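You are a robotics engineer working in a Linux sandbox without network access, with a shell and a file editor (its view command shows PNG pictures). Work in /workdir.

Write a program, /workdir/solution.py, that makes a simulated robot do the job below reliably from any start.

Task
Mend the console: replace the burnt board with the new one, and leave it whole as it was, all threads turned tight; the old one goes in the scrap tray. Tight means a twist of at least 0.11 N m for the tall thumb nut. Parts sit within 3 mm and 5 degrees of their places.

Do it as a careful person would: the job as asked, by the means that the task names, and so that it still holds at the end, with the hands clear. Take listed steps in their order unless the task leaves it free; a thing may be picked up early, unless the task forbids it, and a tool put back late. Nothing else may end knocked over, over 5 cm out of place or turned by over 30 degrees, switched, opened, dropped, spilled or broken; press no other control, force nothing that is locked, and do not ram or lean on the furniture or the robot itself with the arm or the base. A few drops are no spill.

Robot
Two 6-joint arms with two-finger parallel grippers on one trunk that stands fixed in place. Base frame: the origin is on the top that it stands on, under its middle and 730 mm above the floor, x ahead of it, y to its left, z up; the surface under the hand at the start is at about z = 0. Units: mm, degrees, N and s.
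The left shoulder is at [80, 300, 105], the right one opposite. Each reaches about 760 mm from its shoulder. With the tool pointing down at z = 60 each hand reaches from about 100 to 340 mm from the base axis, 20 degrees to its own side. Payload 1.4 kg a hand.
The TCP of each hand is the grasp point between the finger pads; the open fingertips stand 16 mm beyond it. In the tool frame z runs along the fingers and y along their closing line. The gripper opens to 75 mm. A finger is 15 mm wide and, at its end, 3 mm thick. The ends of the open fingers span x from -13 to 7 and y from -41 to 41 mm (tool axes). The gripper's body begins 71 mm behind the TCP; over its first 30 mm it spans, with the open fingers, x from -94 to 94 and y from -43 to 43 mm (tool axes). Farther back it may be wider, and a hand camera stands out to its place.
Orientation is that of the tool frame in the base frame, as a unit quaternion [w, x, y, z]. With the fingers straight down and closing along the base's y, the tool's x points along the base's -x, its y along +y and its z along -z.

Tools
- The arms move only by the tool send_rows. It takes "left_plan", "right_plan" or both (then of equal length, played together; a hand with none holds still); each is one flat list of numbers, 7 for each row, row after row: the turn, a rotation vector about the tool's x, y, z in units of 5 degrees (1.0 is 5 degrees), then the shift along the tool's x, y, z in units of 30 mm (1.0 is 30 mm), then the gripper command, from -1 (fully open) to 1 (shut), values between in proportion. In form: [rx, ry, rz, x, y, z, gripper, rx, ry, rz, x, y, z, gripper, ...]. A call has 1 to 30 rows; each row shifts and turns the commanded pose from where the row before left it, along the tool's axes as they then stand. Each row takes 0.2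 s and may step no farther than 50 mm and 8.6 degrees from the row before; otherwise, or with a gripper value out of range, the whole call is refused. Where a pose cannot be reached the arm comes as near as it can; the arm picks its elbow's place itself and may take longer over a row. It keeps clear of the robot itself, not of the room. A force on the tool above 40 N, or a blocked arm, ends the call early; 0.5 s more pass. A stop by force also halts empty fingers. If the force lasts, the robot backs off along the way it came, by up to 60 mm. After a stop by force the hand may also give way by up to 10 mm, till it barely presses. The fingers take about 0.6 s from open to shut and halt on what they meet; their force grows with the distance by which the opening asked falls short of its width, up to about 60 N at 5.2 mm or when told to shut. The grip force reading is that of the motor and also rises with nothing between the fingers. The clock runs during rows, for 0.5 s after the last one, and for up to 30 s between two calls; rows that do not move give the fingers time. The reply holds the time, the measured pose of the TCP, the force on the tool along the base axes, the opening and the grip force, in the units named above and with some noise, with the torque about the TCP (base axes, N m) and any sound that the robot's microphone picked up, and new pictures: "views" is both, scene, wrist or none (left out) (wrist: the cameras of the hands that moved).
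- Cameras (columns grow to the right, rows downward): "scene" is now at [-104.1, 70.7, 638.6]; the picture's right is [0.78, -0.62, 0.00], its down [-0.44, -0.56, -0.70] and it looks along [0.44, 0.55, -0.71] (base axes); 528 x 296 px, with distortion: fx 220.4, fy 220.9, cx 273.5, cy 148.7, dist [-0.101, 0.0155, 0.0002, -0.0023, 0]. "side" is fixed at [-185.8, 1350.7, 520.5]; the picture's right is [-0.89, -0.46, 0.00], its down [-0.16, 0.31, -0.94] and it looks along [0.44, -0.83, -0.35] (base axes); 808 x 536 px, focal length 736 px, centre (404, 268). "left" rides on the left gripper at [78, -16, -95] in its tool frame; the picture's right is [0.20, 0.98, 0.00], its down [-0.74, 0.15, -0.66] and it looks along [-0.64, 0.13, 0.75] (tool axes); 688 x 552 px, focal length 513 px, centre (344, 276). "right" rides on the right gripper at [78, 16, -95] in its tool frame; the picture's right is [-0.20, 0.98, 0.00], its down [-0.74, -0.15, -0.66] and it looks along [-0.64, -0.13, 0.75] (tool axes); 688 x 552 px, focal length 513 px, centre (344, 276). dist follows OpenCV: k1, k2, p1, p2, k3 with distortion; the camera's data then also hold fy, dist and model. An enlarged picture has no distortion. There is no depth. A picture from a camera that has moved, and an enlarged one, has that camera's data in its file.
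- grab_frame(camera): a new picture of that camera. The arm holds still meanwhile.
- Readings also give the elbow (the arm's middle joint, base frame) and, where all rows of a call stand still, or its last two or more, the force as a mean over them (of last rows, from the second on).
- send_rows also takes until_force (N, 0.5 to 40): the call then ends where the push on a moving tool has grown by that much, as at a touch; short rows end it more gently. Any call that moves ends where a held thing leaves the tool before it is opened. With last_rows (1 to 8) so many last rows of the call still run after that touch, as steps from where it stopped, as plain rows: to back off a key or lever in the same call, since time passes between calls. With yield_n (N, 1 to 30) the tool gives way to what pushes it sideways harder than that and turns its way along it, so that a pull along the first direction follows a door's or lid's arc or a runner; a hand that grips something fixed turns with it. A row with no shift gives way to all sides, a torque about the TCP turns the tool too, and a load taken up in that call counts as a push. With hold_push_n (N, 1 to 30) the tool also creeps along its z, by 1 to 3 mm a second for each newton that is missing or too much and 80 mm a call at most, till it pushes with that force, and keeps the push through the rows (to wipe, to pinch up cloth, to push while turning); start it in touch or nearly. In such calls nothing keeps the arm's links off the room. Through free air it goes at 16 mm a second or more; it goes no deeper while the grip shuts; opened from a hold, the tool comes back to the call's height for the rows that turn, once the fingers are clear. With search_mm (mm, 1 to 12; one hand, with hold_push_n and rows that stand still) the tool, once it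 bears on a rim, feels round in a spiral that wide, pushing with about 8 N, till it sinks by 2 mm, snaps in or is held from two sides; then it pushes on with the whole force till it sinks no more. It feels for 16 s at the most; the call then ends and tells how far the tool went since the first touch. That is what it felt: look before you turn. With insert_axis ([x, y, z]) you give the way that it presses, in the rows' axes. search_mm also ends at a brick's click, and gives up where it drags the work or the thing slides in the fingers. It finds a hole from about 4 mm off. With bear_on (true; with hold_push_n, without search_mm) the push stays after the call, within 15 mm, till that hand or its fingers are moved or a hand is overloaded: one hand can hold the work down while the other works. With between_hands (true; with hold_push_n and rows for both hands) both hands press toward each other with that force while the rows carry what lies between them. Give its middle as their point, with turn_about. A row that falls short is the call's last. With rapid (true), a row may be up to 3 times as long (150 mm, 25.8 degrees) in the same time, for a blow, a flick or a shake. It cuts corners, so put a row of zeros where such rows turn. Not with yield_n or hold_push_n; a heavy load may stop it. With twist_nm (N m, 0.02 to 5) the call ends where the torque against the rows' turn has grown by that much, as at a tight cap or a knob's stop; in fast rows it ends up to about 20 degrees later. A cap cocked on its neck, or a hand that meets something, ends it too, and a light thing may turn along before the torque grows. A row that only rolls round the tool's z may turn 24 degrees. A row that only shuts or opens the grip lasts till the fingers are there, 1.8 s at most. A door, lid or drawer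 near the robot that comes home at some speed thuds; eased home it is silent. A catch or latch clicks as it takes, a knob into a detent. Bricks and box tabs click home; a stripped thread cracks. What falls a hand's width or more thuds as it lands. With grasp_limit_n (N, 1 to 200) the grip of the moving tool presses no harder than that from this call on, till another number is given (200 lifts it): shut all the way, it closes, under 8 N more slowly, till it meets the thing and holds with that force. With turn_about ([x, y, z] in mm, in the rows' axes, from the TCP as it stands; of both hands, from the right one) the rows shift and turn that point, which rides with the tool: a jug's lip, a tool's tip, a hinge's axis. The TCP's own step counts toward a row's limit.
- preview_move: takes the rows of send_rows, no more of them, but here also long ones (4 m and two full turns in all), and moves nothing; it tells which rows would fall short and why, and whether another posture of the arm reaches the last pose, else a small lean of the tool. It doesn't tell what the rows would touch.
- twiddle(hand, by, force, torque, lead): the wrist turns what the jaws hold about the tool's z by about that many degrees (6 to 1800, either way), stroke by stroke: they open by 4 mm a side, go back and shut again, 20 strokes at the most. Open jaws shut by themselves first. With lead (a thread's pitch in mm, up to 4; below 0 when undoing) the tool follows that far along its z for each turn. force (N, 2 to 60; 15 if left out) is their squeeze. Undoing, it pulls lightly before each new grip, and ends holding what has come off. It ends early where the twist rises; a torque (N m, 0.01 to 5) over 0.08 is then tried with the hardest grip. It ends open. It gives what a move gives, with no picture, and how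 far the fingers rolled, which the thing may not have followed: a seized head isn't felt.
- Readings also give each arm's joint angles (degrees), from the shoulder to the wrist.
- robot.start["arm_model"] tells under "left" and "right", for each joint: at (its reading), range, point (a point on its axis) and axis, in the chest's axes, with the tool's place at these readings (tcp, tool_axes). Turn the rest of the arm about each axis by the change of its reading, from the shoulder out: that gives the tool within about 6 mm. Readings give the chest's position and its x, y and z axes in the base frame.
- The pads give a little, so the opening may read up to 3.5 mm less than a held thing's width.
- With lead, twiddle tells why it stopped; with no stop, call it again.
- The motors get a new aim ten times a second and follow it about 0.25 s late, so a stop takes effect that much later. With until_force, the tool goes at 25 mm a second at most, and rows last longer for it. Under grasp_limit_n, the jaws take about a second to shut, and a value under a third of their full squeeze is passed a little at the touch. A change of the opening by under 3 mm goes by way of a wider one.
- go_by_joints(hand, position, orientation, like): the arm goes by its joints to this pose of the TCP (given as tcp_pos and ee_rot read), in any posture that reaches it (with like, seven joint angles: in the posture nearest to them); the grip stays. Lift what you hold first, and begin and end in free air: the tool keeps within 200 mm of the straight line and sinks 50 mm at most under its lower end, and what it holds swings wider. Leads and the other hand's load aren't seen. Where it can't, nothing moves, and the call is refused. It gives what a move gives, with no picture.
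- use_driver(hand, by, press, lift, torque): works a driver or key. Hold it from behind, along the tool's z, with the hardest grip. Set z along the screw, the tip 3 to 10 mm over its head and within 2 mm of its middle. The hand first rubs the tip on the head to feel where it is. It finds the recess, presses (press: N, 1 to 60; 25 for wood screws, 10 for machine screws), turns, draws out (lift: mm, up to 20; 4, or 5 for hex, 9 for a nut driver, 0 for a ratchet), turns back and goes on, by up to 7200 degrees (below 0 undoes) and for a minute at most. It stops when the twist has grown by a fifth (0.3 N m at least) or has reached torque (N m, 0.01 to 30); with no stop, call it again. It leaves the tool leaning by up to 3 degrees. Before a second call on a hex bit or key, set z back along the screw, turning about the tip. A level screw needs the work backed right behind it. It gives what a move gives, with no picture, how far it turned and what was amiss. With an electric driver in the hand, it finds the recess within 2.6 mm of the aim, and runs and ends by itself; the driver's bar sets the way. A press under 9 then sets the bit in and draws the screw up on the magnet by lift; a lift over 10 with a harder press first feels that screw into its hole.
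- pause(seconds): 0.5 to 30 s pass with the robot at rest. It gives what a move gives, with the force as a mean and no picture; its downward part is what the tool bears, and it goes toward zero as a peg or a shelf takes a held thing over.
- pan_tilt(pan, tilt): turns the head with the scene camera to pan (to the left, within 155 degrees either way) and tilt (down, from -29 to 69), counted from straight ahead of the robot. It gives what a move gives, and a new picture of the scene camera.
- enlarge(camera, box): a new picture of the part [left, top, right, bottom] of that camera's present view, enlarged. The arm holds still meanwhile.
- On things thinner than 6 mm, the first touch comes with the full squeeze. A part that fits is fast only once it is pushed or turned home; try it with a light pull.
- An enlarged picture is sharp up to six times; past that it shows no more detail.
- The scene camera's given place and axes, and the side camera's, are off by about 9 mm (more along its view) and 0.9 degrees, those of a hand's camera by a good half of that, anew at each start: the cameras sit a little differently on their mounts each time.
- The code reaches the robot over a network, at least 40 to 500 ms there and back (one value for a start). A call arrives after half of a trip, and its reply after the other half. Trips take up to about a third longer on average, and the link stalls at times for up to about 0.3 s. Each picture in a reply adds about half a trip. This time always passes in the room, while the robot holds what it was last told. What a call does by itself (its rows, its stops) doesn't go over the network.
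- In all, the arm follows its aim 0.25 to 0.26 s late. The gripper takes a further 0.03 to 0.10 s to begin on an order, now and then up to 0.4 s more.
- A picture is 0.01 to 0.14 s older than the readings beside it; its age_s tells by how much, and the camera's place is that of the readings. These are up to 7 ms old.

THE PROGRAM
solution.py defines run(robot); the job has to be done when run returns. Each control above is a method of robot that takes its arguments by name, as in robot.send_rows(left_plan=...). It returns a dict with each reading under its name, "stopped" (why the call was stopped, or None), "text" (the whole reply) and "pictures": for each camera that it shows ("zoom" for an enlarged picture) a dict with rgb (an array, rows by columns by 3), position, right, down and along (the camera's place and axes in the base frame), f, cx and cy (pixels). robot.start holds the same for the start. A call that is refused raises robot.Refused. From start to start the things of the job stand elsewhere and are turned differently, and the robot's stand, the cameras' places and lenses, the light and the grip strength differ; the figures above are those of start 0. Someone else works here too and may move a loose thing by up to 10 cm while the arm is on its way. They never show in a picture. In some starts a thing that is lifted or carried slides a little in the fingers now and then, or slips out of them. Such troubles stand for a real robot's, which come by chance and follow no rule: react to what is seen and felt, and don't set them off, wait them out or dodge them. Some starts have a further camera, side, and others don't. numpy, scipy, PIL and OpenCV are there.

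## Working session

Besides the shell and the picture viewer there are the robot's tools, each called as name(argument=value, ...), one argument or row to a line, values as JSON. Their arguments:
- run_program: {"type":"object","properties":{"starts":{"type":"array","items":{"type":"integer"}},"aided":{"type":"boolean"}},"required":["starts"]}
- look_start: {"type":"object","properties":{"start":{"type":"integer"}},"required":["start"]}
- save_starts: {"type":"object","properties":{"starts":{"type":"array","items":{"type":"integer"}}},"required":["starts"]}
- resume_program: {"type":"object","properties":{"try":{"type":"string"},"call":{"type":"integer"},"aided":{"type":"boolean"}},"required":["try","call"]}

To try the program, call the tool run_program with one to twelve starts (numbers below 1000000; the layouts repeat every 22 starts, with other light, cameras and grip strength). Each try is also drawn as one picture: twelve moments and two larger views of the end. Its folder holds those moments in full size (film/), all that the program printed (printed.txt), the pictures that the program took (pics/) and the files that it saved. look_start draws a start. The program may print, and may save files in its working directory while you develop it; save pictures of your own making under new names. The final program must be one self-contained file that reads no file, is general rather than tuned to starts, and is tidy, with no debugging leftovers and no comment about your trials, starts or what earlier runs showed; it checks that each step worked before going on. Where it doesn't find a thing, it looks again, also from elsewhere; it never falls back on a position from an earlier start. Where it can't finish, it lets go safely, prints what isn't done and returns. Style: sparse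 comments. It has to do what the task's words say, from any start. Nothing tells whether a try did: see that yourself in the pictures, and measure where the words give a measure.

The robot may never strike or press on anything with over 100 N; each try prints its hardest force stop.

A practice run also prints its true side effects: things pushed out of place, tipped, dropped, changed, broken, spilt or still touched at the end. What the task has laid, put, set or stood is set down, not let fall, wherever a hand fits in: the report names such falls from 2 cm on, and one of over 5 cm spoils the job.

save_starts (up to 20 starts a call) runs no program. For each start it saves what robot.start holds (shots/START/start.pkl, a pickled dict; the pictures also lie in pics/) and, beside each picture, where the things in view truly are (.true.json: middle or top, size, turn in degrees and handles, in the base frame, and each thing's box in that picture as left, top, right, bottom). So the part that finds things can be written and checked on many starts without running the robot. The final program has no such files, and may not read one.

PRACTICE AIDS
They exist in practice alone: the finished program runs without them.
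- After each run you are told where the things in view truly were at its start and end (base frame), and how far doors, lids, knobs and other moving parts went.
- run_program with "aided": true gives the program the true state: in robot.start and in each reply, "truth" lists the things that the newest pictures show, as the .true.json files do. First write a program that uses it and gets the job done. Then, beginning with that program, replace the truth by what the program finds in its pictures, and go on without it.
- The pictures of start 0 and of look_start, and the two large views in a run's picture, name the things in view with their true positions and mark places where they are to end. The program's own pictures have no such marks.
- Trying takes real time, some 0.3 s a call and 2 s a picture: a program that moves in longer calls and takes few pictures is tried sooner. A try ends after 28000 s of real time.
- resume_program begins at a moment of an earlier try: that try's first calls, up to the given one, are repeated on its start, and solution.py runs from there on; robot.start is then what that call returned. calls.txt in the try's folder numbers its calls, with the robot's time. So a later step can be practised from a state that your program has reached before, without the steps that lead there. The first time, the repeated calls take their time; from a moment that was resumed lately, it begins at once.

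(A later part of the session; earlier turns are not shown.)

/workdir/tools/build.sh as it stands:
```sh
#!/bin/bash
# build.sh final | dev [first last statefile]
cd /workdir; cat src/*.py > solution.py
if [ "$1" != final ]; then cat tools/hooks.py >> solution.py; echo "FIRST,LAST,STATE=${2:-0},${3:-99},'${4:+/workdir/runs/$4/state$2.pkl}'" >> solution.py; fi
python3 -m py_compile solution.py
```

```bash
cd /workdir && cat > tools/lint.py <<'E'
import ast,sys,builtins,re
src=open('/workdir/solution.py').read(); t=ast.parse(src)
defs=set(dir(builtins)); attrs=set()
for n in ast.walk(t):
    if isinstance(n,(ast.FunctionDef,ast.ClassDef)): defs.add(n.name); attrs.add(n.name)
    elif isinstance(n,ast.Name) and isinstance(n.ctx,ast.Store): defs.add(n.id)
    elif isinstance(n,ast.arg): defs.add(n.arg)
    elif isinstance(n,ast.alias): defs.add((n.asname or n.name).split('.')[0])
    elif isinstance(n,ast.ExceptHandler) and n.name: defs.add(n.name)
    elif isinstance(n,ast.Attribute) and isinstance(n.ctx,ast.Store): attrs.add(n.attr)
print('undefined',{n.id for n in ast.walk(t) if isinstance(n,ast.Name) and n.id not in defs})
own=('self','arm','thing','view','job','nut','old','tray','shell','other','shape','probes','solid')
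print('attrs',{f'{n.value.id}.{n.attr}' for n in ast.walk(t) if isinstance(n,ast.Attribute) and isinstance(n.value,ast.Name) and n.value.id in own and n.attr not in attrs})
print('unused',[n.name for n in ast.walk(t) if isinstance(n,ast.FunctionDef) and len(re.findall(r'\b'+n.name+r'\b',src))<2 and n.name!='__init__'])
print('lines',src.count('\n'),'longest',max(map(len,src.split('\n'))))
E
tools/build.sh final; python3 tools/lint.py; tools/build.sh dev
```

```text
undefined set()
attrs set()
unused ['run']
lines 1472 longest 141
```

run_program(
  starts=[110,111,112,113,114,115,116,117,118,119,120,121],
)

```text
start 110: the program ran to its end; ended at 765 s after 454 calls; force stops 0; side effects: none; picture: runs/023_start110/film.png
truly, at the start (base frame, mm): console base middle [401.0, 313.0, 21.0], turned -91.0 degrees; new board middle [389.0, 117.0, 14.0], turned -124.0 degrees; top shell middle [401.0, 313.0, 47.0], turned -91.0 degrees; game cartridge middle [425.0, 312.0, 57.0], turned -91.0 degrees; scrap tray top [267.0, 598.0, 10.0], turned -91.0 degrees; project mat middle [342.0, 361.0, 6.0], turned -91.0 degrees; orange t-shirt middle [436.0, -117.0, 32.0], its own corners (two of the hem, then the upper outer ends) [[440.0, -196.0, 1.0], [432.0, -124.0, 1.0], [534.0, -68.0, 1.0], [359.0, -172.0, 1.0]], the middle of its top edge [458.0, -33.0, 5.0], 20% lying open; console leaflet middle [625.0, 384.0, 133.0], turned -89.0 degrees; scrap tray middle [267.0, 598.0, 17.0], turned -91.0 degrees
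truly, at the end (base frame, mm): console base middle [401.0, 313.0, 21.0], turned -91.0 degrees; new board middle [374.0, 351.0, 28.0], turned -91.0 degrees; top shell middle [401.0, 313.0, 47.0], turned -91.0 degrees; game cartridge middle [424.0, 313.0, 57.0], turned -90.0 degrees; scrap tray top [267.0, 598.0, 10.0], turned -91.0 degrees; scrap tray middle [267.0, 598.0, 17.0], turned -91.0 degrees; orange t-shirt middle [436.0, -117.0, 32.0], its own corners (two of the hem, then the upper outer ends) [[440.0, -196.0, 1.0], [432.0, -124.0, 1.0], [534.0, -68.0, 1.0], [359.0, -172.0, 1.0]], the middle of its top edge [458.0, -33.0, 5.0], 20% lying open; project mat middle [342.0, 361.0, 6.0], turned -91.0 degrees; console leaflet middle [625.0, 384.0, 133.0], turned -89.0 degrees

start 111: the program ran to its end; ended at 838 s after 431 calls; force stops 0; side effects: none; picture: runs/023_start111/film.png
truly, at the start (base frame, mm): console base middle [351.0, 295.0, 21.0], turned -132.0 degrees; new board middle [444.0, 133.0, 14.0], turned -73.0 degrees; top shell middle [351.0, 295.0, 47.0], turned -132.0 degrees; game cartridge middle [369.0, 278.0, 57.0], turned -132.0 degrees; scrap tray top [312.0, 520.0, 10.0], turned 107.0 degrees; project mat middle [355.0, 362.0, 6.0], turned -89.0 degrees; orange t-shirt middle [436.0, -117.0, 32.0], its own corners (two of the hem, then the upper outer ends) [[440.0, -196.0, 1.0], [432.0, -124.0, 1.0], [534.0, -68.0, 1.0], [359.0, -172.0, 1.0]], the middle of its top edge [458.0, -33.0, 5.0], 20% lying open; console leaflet middle [646.0, 349.0, 133.0], turned -89.0 degrees; scrap tray middle [312.0, 520.0, 17.0], turned 107.0 degrees
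truly, at the end (base frame, mm): console base middle [351.0, 295.0, 21.0], turned -132.0 degrees; new board middle [355.0, 342.0, 28.0], turned -132.0 degrees; top shell middle [351.0, 295.0, 47.0], turned -132.0 degrees; game cartridge middle [369.0, 279.0, 57.0], turned -132.0 degrees; burnt board middle [315.0, 523.0, 18.0], turned -73.0 degrees; scrap tray top [312.0, 520.0, 10.0], turned 107.0 degrees; scrap tray middle [312.0, 520.0, 17.0], turned 107.0 degrees; orange t-shirt middle [436.0, -117.0, 32.0], its own corners (two of the hem, then the upper outer ends) [[440.0, -196.0, 1.0], [432.0, -124.0, 1.0], [534.0, -68.0, 1.0], [359.0, -172.0, 1.0]], the middle of its top edge [458.0, -33.0, 5.0], 20% lying open; project mat middle [355.0, 363.0, 6.0], turned -89.0 degrees

start 112: the program ran to its end; ended at 591 s after 280 calls; force stops 0; side effects: none; picture: runs/023_start112/film.png
truly, at the start (base frame, mm): console base middle [411.0, 226.0, 21.0], turned -63.0 degrees; new board middle [302.0, -21.0, 14.0], turned 106.0 degrees; top shell middle [411.0, 226.0, 47.0], turned -63.0 degrees; game cartridge middle [432.0, 237.0, 57.0], turned -63.0 degrees; scrap tray top [285.0, 505.0, 10.0], turned -90.0 degrees; project mat middle [365.0, 270.0, 6.0], turned -90.0 degrees; orange t-shirt middle [436.0, -217.0, 32.0], its own corners (two of the hem, then the upper outer ends) [[440.0, -296.0, 1.0], [432.0, -224.0, 1.0], [534.0, -168.0, 1.0], [359.0, -272.0, 1.0]], the middle of its top edge [458.0, -133.0, 5.0], 20% lying open; console leaflet middle [645.0, 285.0, 133.0], turned -91.0 degrees; scrap tray middle [285.0, 505.0, 17.0], turned -90.0 degrees
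truly, at the end (base frame, mm): console base middle [411.0, 228.0, 21.0], turned -64.0 degrees; new board middle [302.0, -21.0, 14.0], turned 106.0 degrees; tall thumb nut middle [391.0, 298.0, 25.0], turned -63.0 degrees; top shell middle [242.0, 159.0, 23.0], turned -63.0 degrees; game cartridge middle [419.0, 451.0, 45.0], turned -64.0 degrees; burnt board middle [370.0, 249.0, 28.0], turned -64.0 degrees; scrap tray top [285.0, 505.0, 10.0], turned -90.0 degrees; orange t-shirt middle [436.0, -217.0, 32.0], its own corners (two of the hem, then the upper outer ends) [[440.0, -296.0, 1.0], [432.0, -224.0, 1.0], [534.0, -168.0, 1.0], [359.0, -272.0, 1.0]], the middle of its top edge [458.0, -133.0, 5.0], 20% lying open; scrap tray middle [285.0, 505.0, 17.0], turned -90.0 degrees; project mat middle [365.0, 270.0, 6.0], turned -90.0 degrees
Stopped because the hand does not find the thumb nut. Not done: undo the thumb nut; put the burnt board in the scrap tray; fit the new board; turn the thumb nut tight; put the top shell on; put the cartridge in; take the hands away.

start 113: the program ran to its end; ended at 1806 s after 935 calls; force stops 0; side effects: none; picture: runs/023_start113/film.png
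truly, at the start (base frame, mm): console base middle [353.0, 234.0, 21.0], turned -72.0 degrees; new board middle [318.0, -76.0, 14.0], turned -51.0 degrees; top shell middle [353.0, 234.0, 47.0], turned -72.0 degrees; game cartridge middle [375.0, 241.0, 57.0], turned -72.0 degrees; scrap tray top [269.0, 498.0, 10.0], turned -93.0 degrees; project mat middle [338.0, 260.0, 6.0], turned -93.0 degrees; orange t-shirt middle [436.0, -217.0, 32.0], its own corners (two of the hem, then the upper outer ends) [[440.0, -296.0, 1.0], [432.0, -224.0, 1.0], [534.0, -168.0, 1.0], [359.0, -272.0, 1.0]], the middle of its top edge [458.0, -133.0, 5.0], 20% lying open; console leaflet middle [638.0, 240.0, 133.0], turned -88.0 degrees; scrap tray middle [269.0, 498.0, 17.0], turned -93.0 degrees
truly, at the end (base frame, mm): console base middle [352.0, 234.0, 21.0], turned -71.0 degrees; new board middle [314.0, 260.0, 28.0], turned -71.0 degrees; tall thumb nut middle [320.0, 241.0, 33.0], turned -27.0 degrees; top shell middle [364.0, 18.0, 23.0], turned 9.0 degrees; game cartridge middle [461.0, 361.0, 45.0], turned -71.0 degrees; burnt board middle [271.0, 504.0, 18.0], turned 86.0 degrees; scrap tray top [269.0, 498.0, 10.0], turned -93.0 degrees; orange t-shirt middle [436.0, -217.0, 32.0], its own corners (two of the hem, then the upper outer ends) [[440.0, -296.0, 1.0], [432.0, -224.0, 1.0], [534.0, -168.0, 1.0], [359.0, -272.0, 1.0]], the middle of its top edge [458.0, -133.0, 5.0], 20% lying open; scrap tray middle [269.0, 498.0, 17.0], turned -93.0 degrees; project mat middle [338.0, 260.0, 6.0], turned -93.0 degrees
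Stopped because the top shell does not go into its place. Not done: put the top shell on; put the cartridge in; take the hands away.

start 114: the program ran to its end; ended at 797 s after 425 calls; force stops 0; side effects: none; picture: runs/023_start114/film.png
truly, at the start (base frame, mm): console base middle [283.0, 226.0, 21.0], turned -123.0 degrees; new board middle [242.0, -22.0, 14.0], turned 22.0 degrees; top shell middle [283.0, 226.0, 47.0], turned -123.0 degrees; game cartridge middle [303.0, 213.0, 57.0], turned -123.0 degrees; scrap tray top [222.0, 438.0, 10.0], turned -174.0 degrees; project mat middle [315.0, 320.0, 6.0], turned -90.0 degrees; orange t-shirt middle [386.0, -167.0, 32.0], its own corners (two of the hem, then the upper outer ends) [[390.0, -246.0, 1.0], [382.0, -174.0, 1.0], [484.0, -118.0, 1.0], [309.0, -222.0, 1.0]], the middle of its top edge [408.0, -83.0, 5.0], 20% lying open; console leaflet middle [598.0, 333.0, 133.0], turned -91.0 degrees; scrap tray middle [222.0, 438.0, 17.0], turned -174.0 degrees
truly, at the end (base frame, mm): console base middle [280.0, 227.0, 21.0], turned -121.0 degrees; new board middle [276.0, 274.0, 28.0], turned -122.0 degrees; top shell middle [280.0, 227.0, 47.0], turned -121.0 degrees; game cartridge middle [301.0, 214.0, 57.0], turned -122.0 degrees; burnt board middle [229.0, 442.0, 18.0], turned -176.0 degrees; scrap tray top [222.0, 438.0, 10.0], turned -174.0 degrees; orange t-shirt middle [386.0, -167.0, 32.0], its own corners (two of the hem, then the upper outer ends) [[390.0, -246.0, 1.0], [382.0, -174.0, 1.0], [484.0, -118.0, 1.0], [309.0, -222.0, 1.0]], the middle of its top edge [408.0, -83.0, 5.0], 20% lying open; scrap tray middle [222.0, 438.0, 17.0], turned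 -174.0 degrees; project mat middle [315.0, 320.0, 6.0], turned -90.0 degrees

start 115: the program ran to its end; ended at 1250 s after 765 calls; force stops 0; side effects: none; picture: runs/023_start115/film.png
truly, at the start (base frame, mm): console base middle [333.0, 244.0, 21.0], turned -129.0 degrees; new board middle [343.0, -94.0, 14.0], turned -5.0 degrees; top shell middle [333.0, 244.0, 47.0], turned -129.0 degrees; game cartridge middle [352.0, 229.0, 57.0], turned -129.0 degrees; scrap tray top [229.0, 501.0, 10.0], turned -91.0 degrees; orange t-shirt middle [386.0, -217.0, 32.0], its own corners (two of the hem, then the upper outer ends) [[390.0, -296.0, 1.0], [382.0, -224.0, 1.0], [484.0, -168.0, 1.0], [309.0, -272.0, 1.0]], the middle of its top edge [408.0, -133.0, 5.0], 20% lying open; project mat middle [306.0, 265.0, 6.0], turned -91.0 degrees; console leaflet middle [585.0, 234.0, 133.0], turned -90.0 degrees; scrap tray middle [229.0, 501.0, 17.0], turned -91.0 degrees
truly, at the end (base frame, mm): console base middle [328.0, 246.0, 21.0], turned -127.0 degrees; new board middle [328.0, 293.0, 28.0], turned -126.0 degrees; tall thumb nut middle [316.0, 277.0, 33.0], turned -88.0 degrees; top shell middle [390.0, 478.0, 23.0], turned -106.0 degrees; game cartridge middle [226.0, 97.0, 45.0], turned -169.0 degrees; burnt board middle [227.0, 509.0, 18.0], turned -94.0 degrees; scrap tray top [229.0, 501.0, 10.0], turned -91.0 degrees; scrap tray middle [229.0, 501.0, 17.0], turned -91.0 degrees; orange t-shirt middle [385.0, -216.0, 31.0], its own corners (two of the hem, then the upper outer ends) [[390.0, -296.0, 1.0], [382.0, -224.0, 1.0], [484.0, -168.0, 1.0], [309.0, -272.0, 1.0]], the middle of its top edge [408.0, -133.0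, 5.0], 20% lying open; project mat middle [305.0, 265.0, 6.0], turned -91.0 degrees
Stopped because the top shell does not go into its place. Not done: put the top shell on; put the cartridge in; take the hands away.

start 116: the program ran to its end; ended at 856 s after 384 calls; force stops 0; side effects: none; picture: runs/023_start116/film.png
truly, at the start (base frame, mm): console base middle [285.0, 237.0, 21.0], turned -75.0 degrees; new board middle [346.0, -129.0, 14.0], turned -54.0 degrees; top shell middle [285.0, 237.0, 47.0], turned -75.0 degrees; game cartridge middle [308.0, 243.0, 57.0], turned -75.0 degrees; scrap tray top [220.0, 443.0, 10.0], turned -89.0 degrees; orange t-shirt middle [386.0, -267.0, 32.0], its own corners (two of the hem, then the upper outer ends) [[390.0, -346.0, 1.0], [382.0, -274.0, 1.0], [484.0, -218.0, 1.0], [309.0, -322.0, 1.0]], the middle of its top edge [408.0, -183.0, 5.0], 20% lying open; project mat middle [306.0, 210.0, 6.0], turned -89.0 degrees; console leaflet middle [593.0, 228.0, 133.0], turned -90.0 degrees; scrap tray middle [220.0, 443.0, 17.0], turned -89.0 degrees; project mat middle [345.0, 130.0, -247.0], turned -90.0 degrees
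truly, at the end (base frame, mm): console base middle [285.0, 237.0, 21.0], turned -75.0 degrees; new board middle [348.0, -95.0, 14.0], turned 5.0 degrees; tall thumb nut middle [187.0, 147.0, 17.0], turned -67.0 degrees; top shell middle [351.0, 39.0, 23.0], turned 5.0 degrees; game cartridge middle [403.0, 316.0, 45.0], turned -75.0 degrees; burnt board middle [219.0, 454.0, 18.0], turned 92.0 degrees; scrap tray top [220.0, 443.0, 10.0], turned -89.0 degrees; orange t-shirt middle [385.0, -266.0, 31.0], its own corners (two of the hem, then the upper outer ends) [[390.0, -346.0, 1.0], [382.0, -274.0, 1.0], [484.0, -218.0, 1.0], [309.0, -322.0, 1.0]], the middle of its top edge [408.0, -183.0, 5.0], 20% lying open; scrap tray middle [220.0, 443.0, 17.0], turned -89.0 degrees; project mat middle [306.0, 210.0, 6.0], turned -89.0 degrees
Stopped because the fingers do not get hold of the new board. Not done: fit the new board; turn the thumb nut tight; put the top shell on; put the cartridge in; take the hands away.

start 117: the program ran to its end; ended at 753 s after 327 calls; force stops 0; side effects: none; picture: runs/023_start117/film.png
truly, at the start (base frame, mm): console base middle [334.0, 218.0, 21.0], turned -86.0 degrees; new board middle [296.0, -82.0, 14.0], turned 165.0 degrees; top shell middle [334.0, 218.0, 47.0], turned -86.0 degrees; game cartridge middle [358.0, 220.0, 57.0], turned -86.0 degrees; scrap tray top [356.0, 405.0, 10.0], turned 97.0 degrees; project mat middle [365.0, 270.0, 6.0], turned -90.0 degrees; orange t-shirt middle [436.0, -217.0, 32.0], its own corners (two of the hem, then the upper outer ends) [[440.0, -296.0, 1.0], [432.0, -224.0, 1.0], [534.0, -168.0, 1.0], [359.0, -272.0, 1.0]], the middle of its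 top edge [458.0, -133.0, 5.0], 20% lying open; scrap tray middle [356.0, 405.0, 17.0], turned 97.0 degrees; console leaflet middle [646.0, 261.0, 133.0], turned -90.0 degrees; project mat middle [395.0, 180.0, -247.0], turned -90.0 degrees
truly, at the end (base frame, mm): console base middle [334.0, 219.0, 21.0], turned -87.0 degrees; new board middle [304.0, 256.0, 28.0], turned -86.0 degrees; tall thumb nut middle [286.0, 357.0, 14.0], turned -32.0 degrees; top shell middle [167.0, 93.0, 21.0], turned -67.0 degrees; game cartridge middle [479.0, 224.0, 45.0], turned -87.0 degrees; burnt board middle [353.0, 408.0, 18.0], turned 96.0 degrees; scrap tray top [356.0, 405.0, 10.0], turned 97.0 degrees; orange t-shirt middle [436.0, -217.0, 32.0], its own corners (two of the hem, then the upper outer ends) [[440.0, -296.0, 1.0], [432.0, -224.0, 1.0], [534.0, -168.0, 1.0], [359.0, -272.0, 1.0]], the middle of its top edge [458.0, -133.0, 5.0], 20% lying open; scrap tray middle [356.0, 405.0, 17.0], turned 97.0 degrees; project mat middle [365.0, 270.0, 6.0], turned -90.0 degrees
Stopped because the hand does not find the thumb nut. Not done: turn the thumb nut tight; put the top shell on; put the cartridge in; take the hands away.

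start 118: the program ran to its end; ended at 774 s after 438 calls; force stops 0; side effects: none; picture: runs/023_start118/film.png
truly, at the start (base frame, mm): console base middle [318.0, 242.0, 21.0], turned -79.0 degrees; new board middle [332.0, -22.0, 14.0], turned -29.0 degrees; top shell middle [318.0, 242.0, 47.0], turned -79.0 degrees; game cartridge middle [341.0, 246.0, 57.0], turned -79.0 degrees; scrap tray top [220.0, 448.0, 10.0], turned 78.0 degrees; project mat middle [313.0, 323.0, 6.0], turned -90.0 degrees; orange t-shirt middle [386.0, -167.0, 32.0], its own corners (two of the hem, then the upper outer ends) [[390.0, -246.0, 1.0], [382.0, -174.0, 1.0], [484.0, -118.0, 1.0], [309.0, -222.0, 1.0]], the middle of its top edge [408.0, -83.0, 5.0], 20% lying open; console leaflet middle [589.0, 299.0, 133.0], turned -89.0 degrees; scrap tray middle [220.0, 448.0, 17.0], turned 78.0 degrees
truly, at the end (base frame, mm): console base middle [317.0, 242.0, 21.0], turned -79.0 degrees; new board middle [282.0, 274.0, 28.0], turned -79.0 degrees; top shell middle [317.0, 242.0, 47.0], turned -79.0 degrees; game cartridge middle [341.0, 247.0, 57.0], turned -79.0 degrees; burnt board middle [221.0, 449.0, 18.0], turned 75.0 degrees; scrap tray top [220.0, 448.0, 10.0], turned 78.0 degrees; orange t-shirt middle [386.0, -167.0, 32.0], its own corners (two of the hem, then the upper outer ends) [[390.0, -246.0, 1.0], [382.0, -174.0, 1.0], [484.0, -118.0, 1.0], [309.0, -222.0, 1.0]], the middle of its top edge [408.0, -83.0, 5.0], 20% lying open; scrap tray middle [220.0, 448.0, 17.0], turned 78.0 degrees; project mat middle [313.0, 323.0, 6.0], turned -90.0 degrees

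start 119: the program ran to its end; ended at 895 s after 422 calls; force stops 0; side effects: none; picture: runs/023_start119/film.png
truly, at the start (base frame, mm): console base middle [399.0, 325.0, 21.0], turned -90.0 degrees; new board middle [333.0, -13.0, 14.0], turned -30.0 degrees; top shell middle [399.0, 325.0, 47.0], turned -90.0 degrees; game cartridge middle [423.0, 325.0, 57.0], turned -90.0 degrees; scrap tray top [254.0, 434.0, 10.0], turned -88.0 degrees; orange t-shirt middle [436.0, -267.0, 32.0], its own corners (two of the hem, then the upper outer ends) [[440.0, -346.0, 1.0], [432.0, -274.0, 1.0], [534.0, -218.0, 1.0], [359.0, -322.0, 1.0]], the middle of its top edge [458.0, -183.0, 5.0], 20% lying open; project mat middle [342.0, 202.0, 6.0], turned -88.0 degrees; scrap tray middle [254.0, 434.0, 17.0], turned -88.0 degrees; console leaflet middle [634.0, 292.0, 133.0], turned -88.0 degrees
truly, at the end (base frame, mm): console base middle [398.0, 325.0, 21.0], turned -89.0 degrees; new board middle [370.0, 363.0, 28.0], turned -90.0 degrees; top shell middle [398.0, 325.0, 47.0], turned -89.0 degrees; game cartridge middle [422.0, 325.0, 57.0], turned -90.0 degrees; burnt board middle [255.0, 442.0, 18.0], turned -88.0 degrees; scrap tray top [254.0, 434.0, 10.0], turned -88.0 degrees; orange t-shirt middle [436.0, -267.0, 32.0], its own corners (two of the hem, then the upper outer ends) [[440.0, -346.0, 1.0], [432.0, -274.0, 1.0], [534.0, -218.0, 1.0], [359.0, -322.0, 1.0]], the middle of its top edge [458.0, -183.0, 5.0], 20% lying open; scrap tray middle [254.0, 434.0, 17.0], turned -88.0 degrees; project mat middle [342.0, 202.0, 6.0], turned -88.0 degrees

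start 120: the program ran to its end; ended at 752 s after 421 calls; force stops 0; side effects: none; picture: runs/023_start120/film.png
truly, at the start (base frame, mm): console base middle [333.0, 245.0, 21.0], turned -52.0 degrees; new board middle [351.0, -13.0, 14.0], turned -24.0 degrees; top shell middle [333.0, 245.0, 47.0], turned -52.0 degrees; game cartridge middle [352.0, 259.0, 57.0], turned -52.0 degrees; scrap tray top [235.0, 505.0, 10.0], turned -90.0 degrees; orange t-shirt middle [386.0, -217.0, 32.0], its own corners (two of the hem, then the upper outer ends) [[390.0, -296.0, 1.0], [382.0, -224.0, 1.0], [484.0, -168.0, 1.0], [309.0, -272.0, 1.0]], the middle of its top edge [408.0, -133.0, 5.0], 20% lying open; project mat middle [315.0, 270.0, 6.0], turned -90.0 degrees; console leaflet middle [588.0, 262.0, 133.0], turned -91.0 degrees; project mat middle [345.0, 180.0, -122.0], turned -90.0 degrees; scrap tray middle [235.0, 505.0, 17.0], turned -90.0 degrees; project mat middle [345.0, 180.0, -247.0], turned -90.0 degrees
truly, at the end (base frame, mm): console base middle [333.0, 245.0, 21.0], turned -52.0 degrees; new board middle [287.0, 258.0, 28.0], turned -52.0 degrees; top shell middle [333.0, 245.0, 47.0], turned -52.0 degrees; game cartridge middle [351.0, 260.0, 57.0], turned -52.0 degrees; burnt board middle [233.0, 510.0, 18.0], turned 91.0 degrees; scrap tray top [235.0, 505.0, 10.0], turned -90.0 degrees; orange t-shirt middle [386.0, -217.0, 32.0], its own corners (two of the hem, then the upper outer ends) [[390.0, -296.0, 1.0], [382.0, -224.0, 1.0], [484.0, -168.0, 1.0], [309.0, -272.0, 1.0]], the middle of its top edge [408.0, -133.0, 5.0], 20% lying open; scrap tray middle [235.0, 505.0, 17.0], turned -90.0 degrees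; project mat middle [315.0, 270.0, 6.0], turned -90.0 degrees

start 121: the program ran to its end; ended at 769 s after 445 calls; force stops 0; side effects: none; picture: runs/023_start121/film.png
truly, at the start (base frame, mm): console base middle [364.0, 353.0, 21.0], turned -75.0 degrees; new board middle [236.0, 167.0, 14.0], turned 156.0 degrees; top shell middle [364.0, 353.0, 47.0], turned -75.0 degrees; game cartridge middle [387.0, 360.0, 57.0], turned -75.0 degrees; scrap tray top [225.0, 540.0, 10.0], turned -89.0 degrees; project mat middle [309.0, 306.0, 6.0], turned -89.0 degrees; orange t-shirt middle [386.0, -167.0, 32.0], its own corners (two of the hem, then the upper outer ends) [[390.0, -246.0, 1.0], [382.0, -174.0, 1.0], [484.0, -118.0, 1.0], [309.0, -222.0, 1.0]], the middle of its top edge [408.0, -83.0, 5.0], 20% lying open; console leaflet middle [587.0, 320.0, 133.0], turned -90.0 degrees; scrap tray middle [225.0, 540.0, 17.0], turned -89.0 degrees
truly, at the end (base frame, mm): console base middle [364.0, 354.0, 21.0], turned -75.0 degrees; new board middle [328.0, 383.0, 28.0], turned -75.0 degrees; top shell middle [364.0, 354.0, 47.0], turned -75.0 degrees; game cartridge middle [387.0, 360.0, 57.0], turned -76.0 degrees; scrap tray top [226.0, 540.0, 10.0], turned -89.0 degrees; scrap tray middle [226.0, 540.0, 17.0], turned -89.0 degrees; orange t-shirt middle [386.0, -167.0, 32.0], its own corners (two of the hem, then the upper outer ends) [[390.0, -246.0, 1.0], [382.0, -174.0, 1.0], [484.0, -118.0, 1.0], [309.0, -222.0, 1.0]], the middle of its top edge [408.0, -83.0, 5.0], 20% lying open; project mat middle [309.0, 307.0, 6.0], turned -89.0 degrees; console leaflet middle [587.0, 320.0, 133.0], turned -90.0 degrees
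```

```bash
cd /workdir; for k in $(seq 110 121); do echo "== $k"; grep -E "TROUBLE|EXC|CRASH|heard|stopped| > (hunt|recover|regroup|bring|give_up)" runs/023_start$k/log.txt | grep -v "'stopped': None" | grep -v "torque" | sed 's/  */ /g' | cut -c1-170 | head -24; done
```

```text
== 110
 12.1 c9 > hunt left top shell
 45.2 c29 ! send_rows {'heard': 'pop'}
 72.8 c50 ! send_rows {'heard': 'pop'}
 314.3 c180 > hunt left scrap tray
 395.7 c240 ! send_rows {'stopped': 'stopped in row 9 (left hand): the held thing left the tool; the commanded pose is now the measured one'}
 396.5 c241 TROUBLE the thumb nut has slipped from the fingers ['fasten', 'insert', 'find', '<genexpr>', 'sighted', 'travel', 'go', 'play']
 396.5 c241 > regroup
 396.5 c241 > recover left thumb nut
 399.2 c243 > hunt left thumb nut
 696.4 c406 ! send_rows {'heard': 'snap'}
 729.3 c431 ! send_rows {'heard': 'pop, snap'}
 738.7 c434 ! send_rows {'heard': 'pop'}
 756.2 c448 ! send_rows {'heard': 'snap'}
== 111
 12.0 c7 > hunt left top shell
 50.3 c27 ! send_rows {'heard': 'pop'}
 81.8 c47 ! send_rows {'heard': 'pop'}
 344.6 c171 > hunt left scrap tray
 380.4 c196 > bring new board
 788.9 c400 ! send_rows {'heard': 'snap'}
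 827.2 c425 ! send_rows {'heard': 'snap'}
== 112
 14.9 c11 > hunt left top shell
 52.9 c30 ! send_rows {'heard': 'pop'}
 85.1 c53 ! send_rows {'heard': 'pop'}
 319.8 c175 ! send_rows {'stopped': 'stopped in row 10 (left hand): the held thing left the tool; the commanded pose is now the measured one'}
 320.7 c176 TROUBLE the thumb nut has slipped from the fingers ['unscrew', 'put_aside', 'set_down', 'travel', 'go', 'play']
 320.7 c176 > regroup
 320.7 c176 > recover left thumb nut
 323.6 c178 > hunt left thumb nut
 406.0 c210 TROUBLE the hand does not find the thumb nut ['_run_code', '<module>', 'regroup', 'recover', 'hunt']
 406.0 c210 > regroup
 406.0 c210 > recover left thumb nut
 409.7 c212 > hunt left thumb nut
 493.1 c244 TROUBLE the hand does not find the thumb nut ['_run_code', '<module>', 'regroup', 'recover', 'hunt']
 493.1 c244 > regroup
 493.1 c244 > recover left thumb nut
 497.0 c246 > hunt left thumb nut
 581.5 c278 TROUBLE the hand does not find the thumb nut ['_run_code', '<module>', 'regroup', 'recover', 'hunt']
 581.5 c278 > give_up
== 113
 12.6 c7 > hunt left top shell
 60.9 c29 ! send_rows {'heard': 'pop'}
 92.2 c48 ! send_rows {'heard': 'pop'}
 377.7 c176 > hunt left scrap tray
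 456.1 c217 > hunt left console
1063.0 c512 TROUBLE the top shell does not go into its place ['_run_module_as_main', '_run_code', '<module>', '<lambda>', 'snap_in', 'insert']
1063.0 c512 > regroup
1286.1 c637 TROUBLE the top shell does not go into its place ['_run_module_as_main', '_run_code', '<module>', '<lambda>', 'snap_in', 'insert']
1286.1 c637 > regroup
1520.9 c770 TROUBLE the top shell does not go into its place ['_run_module_as_main', '_run_code', '<module>', '<lambda>', 'snap_in', 'insert']
1520.9 c770 > regroup
1778.2 c922 TROUBLE the top shell does not go into its place ['_run_module_as_main', '_run_code', '<module>', '<lambda>', 'snap_in', 'insert']
1778.2 c922 > give_up
== 114
 11.2 c7 > hunt left top shell
 49.9 c28 ! send_rows {'heard': 'pop'}
 80.3 c49 ! send_rows {'heard': 'pop'}
 334.6 c181 > hunt left scrap tray
 749.2 c393 ! send_rows {'heard': 'snap'}
 787.4 c419 ! send_rows {'heard': 'snap'}
== 115
 10.8 c7 > hunt left top shell
 45.5 c26 ! send_rows {'heard': 'pop'}
 73.5 c47 ! send_rows {'heard': 'pop'}
 319.5 c174 > hunt left scrap tray
 354.5 c202 > bring new board
 362.5 c205 > bring new board
 876.2 c498 TROUBLE the top shell does not go into its place ['_run_module_as_main', '_run_code', '<module>', '<lambda>', 'snap_in', 'insert']
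 876.2 c498 > regroup
 995.1 c578 ! send_rows {'heard': 'snap'}
1003.0 c587 TROUBLE the top shell does not sit right ['_run_module_as_main', '_run_code', '<module>', '<lambda>', 'snap_in', 'check']
1003.0 c587 > regroup
1003.0 c587 > recover left top shell
1007.1 c591 > hunt left top shell
1022.3 c601 ! send_rows {'heard': 'pop'}
1054.9 c624 ! send_rows {'heard': 'snap'}
1062.7 c633 TROUBLE the top shell does not sit right ['_run_module_as_main', '_run_code', '<module>', '<lambda>', 'snap_in', 'check']
1062.7 c633 > regroup
1062.7 c633 > recover left top shell
1067.1 c637 > hunt left top shell
1082.2 c648 ! send_rows {'heard': 'pop'}
1230.2 c752 TROUBLE the top shell does not go into its place ['_run_module_as_main', '_run_code', '<module>', '<lambda>', 'snap_in', 'insert']
1230.2 c752 > give_up
== 116
 11.1 c7 > hunt left top shell
 52.0 c28 ! send_rows {'heard': 'pop'}
 80.5 c49 ! send_rows {'heard': 'pop'}
 334.5 c173 > hunt left scrap tray
 376.3 c197 > bring new board
 387.6 c203 > bring new board
 430.1 c230 > bring new board
 452.7 c238 > bring new board
 475.5 c246 > bring new board
 498.3 c254 > bring new board
 512.8 c259 TROUBLE the fingers do not get hold of the new board ['_run_module_as_main', '_run_code', '<module>', 'fit_board', 'fetch', 'grab']
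 512.8 c259 > regroup
 522.0 c263 > bring new board
 544.0 c271 > bring new board
 566.6 c279 > bring new board
 589.1 c287 > bring new board
 611.8 c295 > bring new board
 626.1 c300 TROUBLE the fingers do not get hold of the new board ['_run_module_as_main', '_run_code', '<module>', 'fit_board', 'fetch', 'grab']
 626.1 c300 > regroup
 635.4 c304 > bring new board
 657.3 c312 > bring new board
 680.0 c320 > bring new board
 702.8 c328 > bring new board
 725.3 c336 > bring new board
== 117
 13.2 c7 > hunt left top shell
 60.3 c27 ! send_rows {'heard': 'pop'}
 94.0 c47 ! send_rows {'heard': 'pop'}
 375.2 c171 > hunt left scrap tray
 492.4 c232 ! send_rows {'stopped': 'stopped in row 8 (left hand): the held thing left the tool; the commanded pose is now the measured one'}
 493.6 c233 TROUBLE the thumb nut has slipped from the fingers ['fasten', 'insert', 'find', '<genexpr>', 'sighted', 'travel', 'go', 'play']
 493.6 c233 > regroup
 493.6 c233 > recover left thumb nut
 497.1 c235 > hunt left thumb nut
 577.7 c264 TROUBLE the hand does not find the thumb nut ['_run_code', '<module>', 'regroup', 'recover', 'hunt']
 577.7 c264 > regroup
 577.7 c264 > recover left thumb nut
 582.6 c266 > hunt left thumb nut
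 662.0 c295 TROUBLE the hand does not find the thumb nut ['_run_code', '<module>', 'regroup', 'recover', 'hunt']
 662.0 c295 > regroup
 662.0 c295 > recover left thumb nut
 666.7 c297 > hunt left thumb nut
 745.7 c326 TROUBLE the hand does not find the thumb nut ['_run_code', '<module>', 'regroup', 'recover', 'hunt']
 745.7 c326 > give_up
== 118
 10.5 c7 > hunt left top shell
 47.6 c28 ! send_rows {'heard': 'pop'}
 78.3 c50 ! send_rows {'heard': 'pop'}
 325.4 c183 > hunt left scrap tray
 725.1 c406 ! send_rows {'heard': 'snap'}
 762.4 c432 ! send_rows {'heard': 'snap'}
== 119
 13.2 c7 > hunt left top shell
 55.1 c26 ! send_rows {'heard': 'pop'}
 94.2 c49 ! send_rows {'heard': 'pop'}
 377.6 c177 > hunt left scrap tray
 841.9 c392 ! send_rows {'heard': 'snap'}
 884.1 c416 ! send_rows {'heard': 'snap'}
== 120
 10.8 c7 > hunt left top shell
 46.2 c27 ! send_rows {'heard': 'pop'}
 74.3 c49 ! send_rows {'heard': 'pop'}
 312.2 c175 > hunt left scrap tray
 391.2 c225 > hunt left thumb nut
 704.4 c385 ! send_rows {'heard': 'snap'}
 741.1 c415 ! send_rows {'heard': 'snap'}
== 121
 11.1 c7 > hunt left top shell
 46.9 c29 ! send_rows {'heard': 'pop'}
 77.5 c52 ! send_rows {'heard': 'pop'}
 307.2 c174 > hunt left scrap tray
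 683.9 c386 > hunt left top shell
 720.9 c412 ! send_rows {'heard': 'snap'}
 757.5 c439 ! send_rows {'heard': 'snap'}
```

```bash
cd /workdir && awk '/STEP 7/{f=1} f' runs/023_start113/log.txt | grep -v "joints allow" | sed 's/  */ /g; s/\[ /[/g' | cut -c1-170 | head -75
```

```text
 859.4 c396 STEP 7 put the top shell on
 864.2 c397 mv go 9 [235. 80.3 85. -75.8 -0.2 0.1] err [-0.9 0.8 -3.4 0.6 0.4 -0.4] F [0.6 0.5 1.4] M 0.0 gap 75.0
 864.2 c398 fit#63 top shell 0.79 [-2.4 -4.5 0.9 -1.8 0. -0.6]
 864.2 c398 see top shell [208.1 74.2 7.1 -75.9] 5.2 bend [-1.6 5.1]
 866.6 c399 mv go 3 [232.1 80.1 65. -75.9 0.7 1.2] err [-0.1 -0.6 2.5 -0.1 -0.4 -0. ] F [-0.6 -0.2 1. ] M -0.01 gap 52.0
 866.6 c400 fit#64 top shell 0.88 [1. 1.2 -0.4 -0. -0.2 0.8]
 866.6 c400 see top shell [209.5 73.5 6.6 -75. ] 1.8 bend [-1.6 5.1]
 869.4 c401 mv go 5 [233.9 78.9 46.8 -75.2 1. 1.5] err [0.4 -1.7 0.8 -0.2 -0.1 -0.1] F [-0.4 0.1 0.2] M -0.02 gap 52.0
 870.7 c402 mv settle 1 [234.6 80.2 44.8 -74.9 1. 1.4] err [1.1 -0.4 -1.2 -0.1 -0. 0.1] F [1.5 -1.8 -1.3] M -0.01 gap 52.0
 872.2 c403 grip (0, 200) 31.3 [234.9 80.3 44.9 -74.8 0.9 1.4]
 873.6 c404 mv go 2 [235.3 80.2 52.5 -74.8 0.8 1.4] err [0.4 -0.1 -0.4 -0.1 -0.1 0. ] F [0. 0.1 -2.2] M -0.03 gap 31.3
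 874.9 c405 mv go 1 [234.3 81.3 55.6 -74.5 1. 1. ] err [-0.6 1. -1.3 0.4 0.1 0.3] F [0.4 0.1 -3.3] M -0.02 gap 31.3
 874.9 c405 > insert 
 878.2 c406 mv go 12 [291.3 192.9 134.8 -74.4 -0.3 0.6] err [-1.1 -3. -0. -0.6 -0.3 0.1] F [-1.2 -0.7 -2.2] M 0.01 gap 31.3
 878.2 c407 fit#65 console 0.67 [3.8 -2.6 1.2 -0.7 -0.7 0.9]
 878.2 c407 see console [354.4 209.8 9.2 -73.7] 4.6 bend [-1.6 5.1]
 882.5 c408 mv go 8 [376.8 218.2 88.4 -73.8 0.6 0. ] err [-0.8 2.3 -2.4 0.1 0.6 -0.1] F [-0.6 0.5 -0.2] M 0.05 gap 31.3
 882.5 c409 fit#66 top shell 0.82 [-0.2 0.1 0.4 0.1 -0.2 -0.2]
 882.5 c409 HELD off [-2.8 -0.4 17. -0.5 0. -0.3] inhand [-0.9 -0. 1.6 0.1 0.1 -0.2]
 884.6 c410 mv go 2 [379.4 214.8 83.8 -73.3 -0.3 0.2] err [1.8 -0.8 -0.6 -0.3 -0.4 0.2] F [0.8 0. -0.2] M -0.04 gap 31.3
 884.6 c411 fit#67 top shell 0.82 [-0.1 0.1 -0. 0.1 0. -0.1]
 884.6 c411 HELD off [1.6 1.7 12.1 0.3 -0.4 0.2] inhand [-0.9 -0. 1.6 0.1 0.1 -0.1]
 886.7 c412 mv go 1 [379.3 214.7 82.7 -73.4 -0.3 0.2] err [1.7 -0.9 2.3 -0.3 -0.4 0.1] F [-0.4 -0.3 -0.7] M 0.0 gap 31.3
 886.7 c413 fit#68 top shell 0.82 [-0.1 0.1 -0. 0.1 -0. -0.1]
 886.7 c413 HELD off [1.7 1.5 11. 0.3 -0.4 0.1] inhand [-0.9 -0. 1.6 0.1 0.1 -0.1]
 888.8 c414 mv go 1 [377.3 215.7 77.4 -73.6 0.2 0. ] err [-0.3 0.1 -2. -0.1 0.1 -0.1] F [0.3 0. -0.4] M 0.01 gap 31.3
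 888.8 c415 fit#69 top shell 0.82 [-0. 0.1 -0. 0.1 -0. -0.1]
 888.8 c415 HELD off [-0.1 -0.3 5.8 -0.1 -0.1 -0.1] inhand [-0.9 -0. 1.6 0.1 0.1 -0.1]
 891.5 c416 mv go 3 [377.4 216. 75.5 -73.4 0. -0.2] err [-0.2 0.4 3.1 0.1 -0.1 0.1] F [-1. 0.7 2.3] M -0.12 gap 31.3
 893.3 c417 mv go 4 [377.4 216.9 75.4 -73.4 0.1 -0.1] err [-1.4 0.9 3. -0. -0. 0.1] F [-2.6 0.8 2.6] M -0.02 gap 31.3
 895.0 c418 mv go 4 [378. 217.6 76.8 -73.2 -0.1 -0.1] err [0.8 0.5 4.4 -0. -0.2 0.3] F [0.3 -0.4 0.7] M 0.01 gap 31.3
 896.9 c419 mv go 5 [377.6 215.3 75.9 -73.4 -0.1 -0.1] err [1.7 0.2 3.5 -0. -0.3 0.1] F [-1.9 1.2 0.5] M -0.08 gap 31.3
 898.7 c420 mv go 4 [377.9 214.8 75.7 -73.2 0. -0. ] err [-0.3 1.2 3.3 -0.1 -0.1 0.3] F [-1.9 1.7 -1.8] M -0.03 gap 31.3
 900.4 c421 mv go 4 [380.7 216.4 75. -73.6 -0.2 -0. ] err [0.8 0.1 2.6 -0.1 -0.3 -0. ] F [1.7 -0.7 0.9] M 0.01 gap 31.3
 904.1 c422 mv go 11 [380.5 214.9 71.8 -73.9 -1.2 0.5] err [2.9 -0.7 18.2 -0.5 -1.3 -0.4] F [2.7 -1. 15.1] M 0.01 gap 31.3
 908.4 c423 mv go 14 [380. 214.9 71.7 -73.9 -1.7 0.6] err [2.4 -0.7 26.1 -0.6 -1.8 -0.4] F [2.4 -0.7 18.3] M -0.04 gap 31.3
 909.9 c424 mv go 3 [378.3 215.2 80.9 -73.7 -1.3 0.3] err [-1.7 0.3 -1.2 0.3 0.4 0.2] F [-0.1 -0.3 -2.7] M 0.02 gap 31.3
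 911.2 c425 mv go 1 [378. 216.2 85.7 -73.1 -0.1 0. ] err [0.4 0.6 1.3 -0.2 -0.2 0.4] F [-2.4 1.7 -2.3] M -0.08 gap 31.3
 911.2 c426 fit#70 top shell 0.83 [0.2 0.1 -0. -0. -0.4 -0.1]
 911.2 c426 HELD off [0.1 0.6 14. 0.1 -0.5 0.5] inhand [-1. -0.1 1.6 -0. 0.5 -0.1]
 913.4 c427 mv go 2 [378.1 216. 81.9 -73.4 0.2 -0.6] err [0.5 0.4 1.5 0.1 0. 0.2] F [-0.1 0.6 1.1] M 0.01 gap 31.3
 913.4 c428 fit#71 top shell 0.83 [-0. 0. 0. -0. 0. -0.]
 913.4 c428 HELD off [-0.2 0.6 10.3 -0. 0.1 0.2] inhand [-1. -0.1 1.6 -0. 0.5 -0.1]
 916.5 c429 mv go 5 [379.2 215. 73.6 -73.6 -0. -0.3] err [1.6 -0.6 1.2 -0.2 -0.2 0. ] F [0.1 0.7 0.2] M 0.04 gap 31.3
 920.2 c430 mv go 11 [379.8 215.3 72.1 -73.9 -1.2 0.1] err [2.2 -0.3 18.5 -0.5 -1.3 -0.3] F [2.6 0.2 15.1] M 0.13 gap 31.3
 924.6 c431 mv go 14 [379.5 215.1 71.4 -73.6 -1.7 0.2] err [1.9 -0.5 25.8 -0.7 -1.8 -0.1] F [1.5 0.2 18.6] M -0.03 gap 31.3
 926.1 c432 mv go 3 [379.5 215.4 82.7 -73.5 -1.6 -0.1] err [0. 0.3 0.6 0.3 0. 0.2] F [-1.6 -0.6 -2. ] M -0.04 gap 31.3
 928.8 c433 mv go 9 [292.2 191. 134.3 -73.7 0.4 -0.6] err [0.9 0.7 -1.3 0.1 0.3 -0.1] F [-0.3 1.8 -2.4] M -0.02 gap 31.3
 928.8 c434 fit#72 console 0.61 [3.1 -1.9 -2. -0.9 -0.3 -0.4]
 928.8 c434 see console [353.4 206.3 7.2 -74. ] 3.6 bend [-1.6 5.1]
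 933.0 c435 mv go 8 [372.6 212.3 88.7 -74.4 0.7 -0.6] err [-4.1 0.3 0.3 0.2 0.6 -0.4] F [-1. -0.5 -0.4] M 0.0 gap 31.3
 933.0 c436 fit#73 top shell 0.83 [0.2 -0. 0.1 -0.1 -0.3 0. ]
 933.0 c436 HELD off [-1.6 -4.3 19.4 -0.7 -0. -0.3] inhand [-1. -0.1 1.6 -0.1 0.8 0. ]
 935.1 c437 mv go 2 [379.4 210.7 81.4 -73.9 -0.2 -0.7] err [2.7 -1.2 -1. -0.2 -0.2 0.1] F [0.1 -0.4 -0.3] M -0.03 gap 31.3
 935.1 c438 fit#74 top shell 0.84 [0. -0. 0.1 -0.1 -0. 0. ]
 935.1 c438 HELD off [2.1 2.4 11.7 0.2 -0.2 0.2] inhand [-1. -0.1 1.6 -0.1 0.8 0. ]
 937.2 c439 mv go 2 [376.9 212. 76.4 -74. 0. -0.8] err [0.2 0.1 -2. -0. -0.1 0.1] F [2. -1.1 -1. ] M 0.01 gap 31.3
 937.2 c440 fit#75 top shell 0.84 [0. -0. 0.1 -0.1 0. 0. ]
 937.2 c440 HELD off [0. 0.2 6.8 0. -0. 0.1] inhand [-1. -0.1 1.6 -0.1 0.8 0. ]
 939.9 c441 mv go 3 [377.1 212.2 71.3 -74.2 -0.1 -0.7] err [0.4 0.3 0.9 -0.1 -0.1 -0.1] F [-0.2 -0.9 2.5] M -0.1 gap 31.3
 943.4 c442 mv go 10 [376.5 211.3 68.7 -74.2 -0.4 -0.9] err [-0.2 -0.6 17.1 0.1 -0.5 -0.1] F [1.4 -2.1 13.9] M -0.05 gap 31.3
 947.5 c443 mv go 13 [376.4 211.8 68.2 -74.2 -1.1 -0.5] err [-0.3 -0.1 24.6 -0.3 -1.1 -0.1] F [2.1 -3.7 18.7] M 0.14 gap 31.3
 949.1 c444 mv go 3 [375.3 213.3 79.9 -74.5 -1. -0.6] err [-1.1 1.5 0. 0.1 0.1 -0.3] F [0. 0. -2.6] M 0.06 gap 31.3
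 950.4 c445 mv go 1 [375.4 212.9 84.2 -74.2 -0.2 -0.7] err [-1.3 1. 1.8 -0.1 -0.3 -0.1] F [-2.7 1.1 -1.7] M -0.02 gap 31.3
 950.4 c446 fit#76 top shell 0.85 [-0.1 -0.1 0.2 -0.3 0.2 0.1]
 950.4 c446 HELD off [-1.3 -0.9 14.6 0.1 0. -0. ] inhand [-1. -0.1 1.7 -0.3 0.6 0.1]
 952.7 c447 mv go 2 [375.8 213. 77.2 -74. 0.3 -0.8] err [-0.9 1.1 -1.1 0.2 0.4 0.2] F [-0.8 0.1 -0.8] M -0.03 gap 31.3
 952.7 c448 fit#77 top shell 0.85 [0. -0.1 0.1 -0.3 -0. 0.1]
 952.7 c448 HELD off [-1.4 -0.8 7.8 -0.4 0.3 0.1] inhand [-1. -0.1 1.7 -0.3 0.6 0.1]
 954.8 c449 mv go 1 [377.2 210.5 78. -74.2 -0.1 -0.7] err [0.5 -1.4 0.6 0. 0.1 -0. ] F [3.1 -1.6 -0.9] M -0.01 gap 31.3
 954.8 c450 fit#78 top shell 0.85 [0. -0.1 0.1 -0.3 -0. 0.1]
 954.8 c450 HELD off [1.5 0. 8.5 -0.1 0.1 -0. ] inhand [-1. -0.1 1.7 -0.3 0.6 0.1]
 956.9 c451 mv go 1 [378.6 211.6 77.7 -74.1 -0.4 -0.6] err [1.9 -0.3 0.3 -0.1 -0.3 0.1] F [2.2 -1.7 -0.1] M 0.01 gap 31.3
 956.9 c452 fit#79 top shell 0.85 [0.1 -0.1 0.1 -0.3 -0. 0.1]
 956.9 c452 HELD off [1. 1.9 8. 0.2 -0.1 0.1] inhand [-1. -0.1 1.6 -0.3 0.6 0.1]
```

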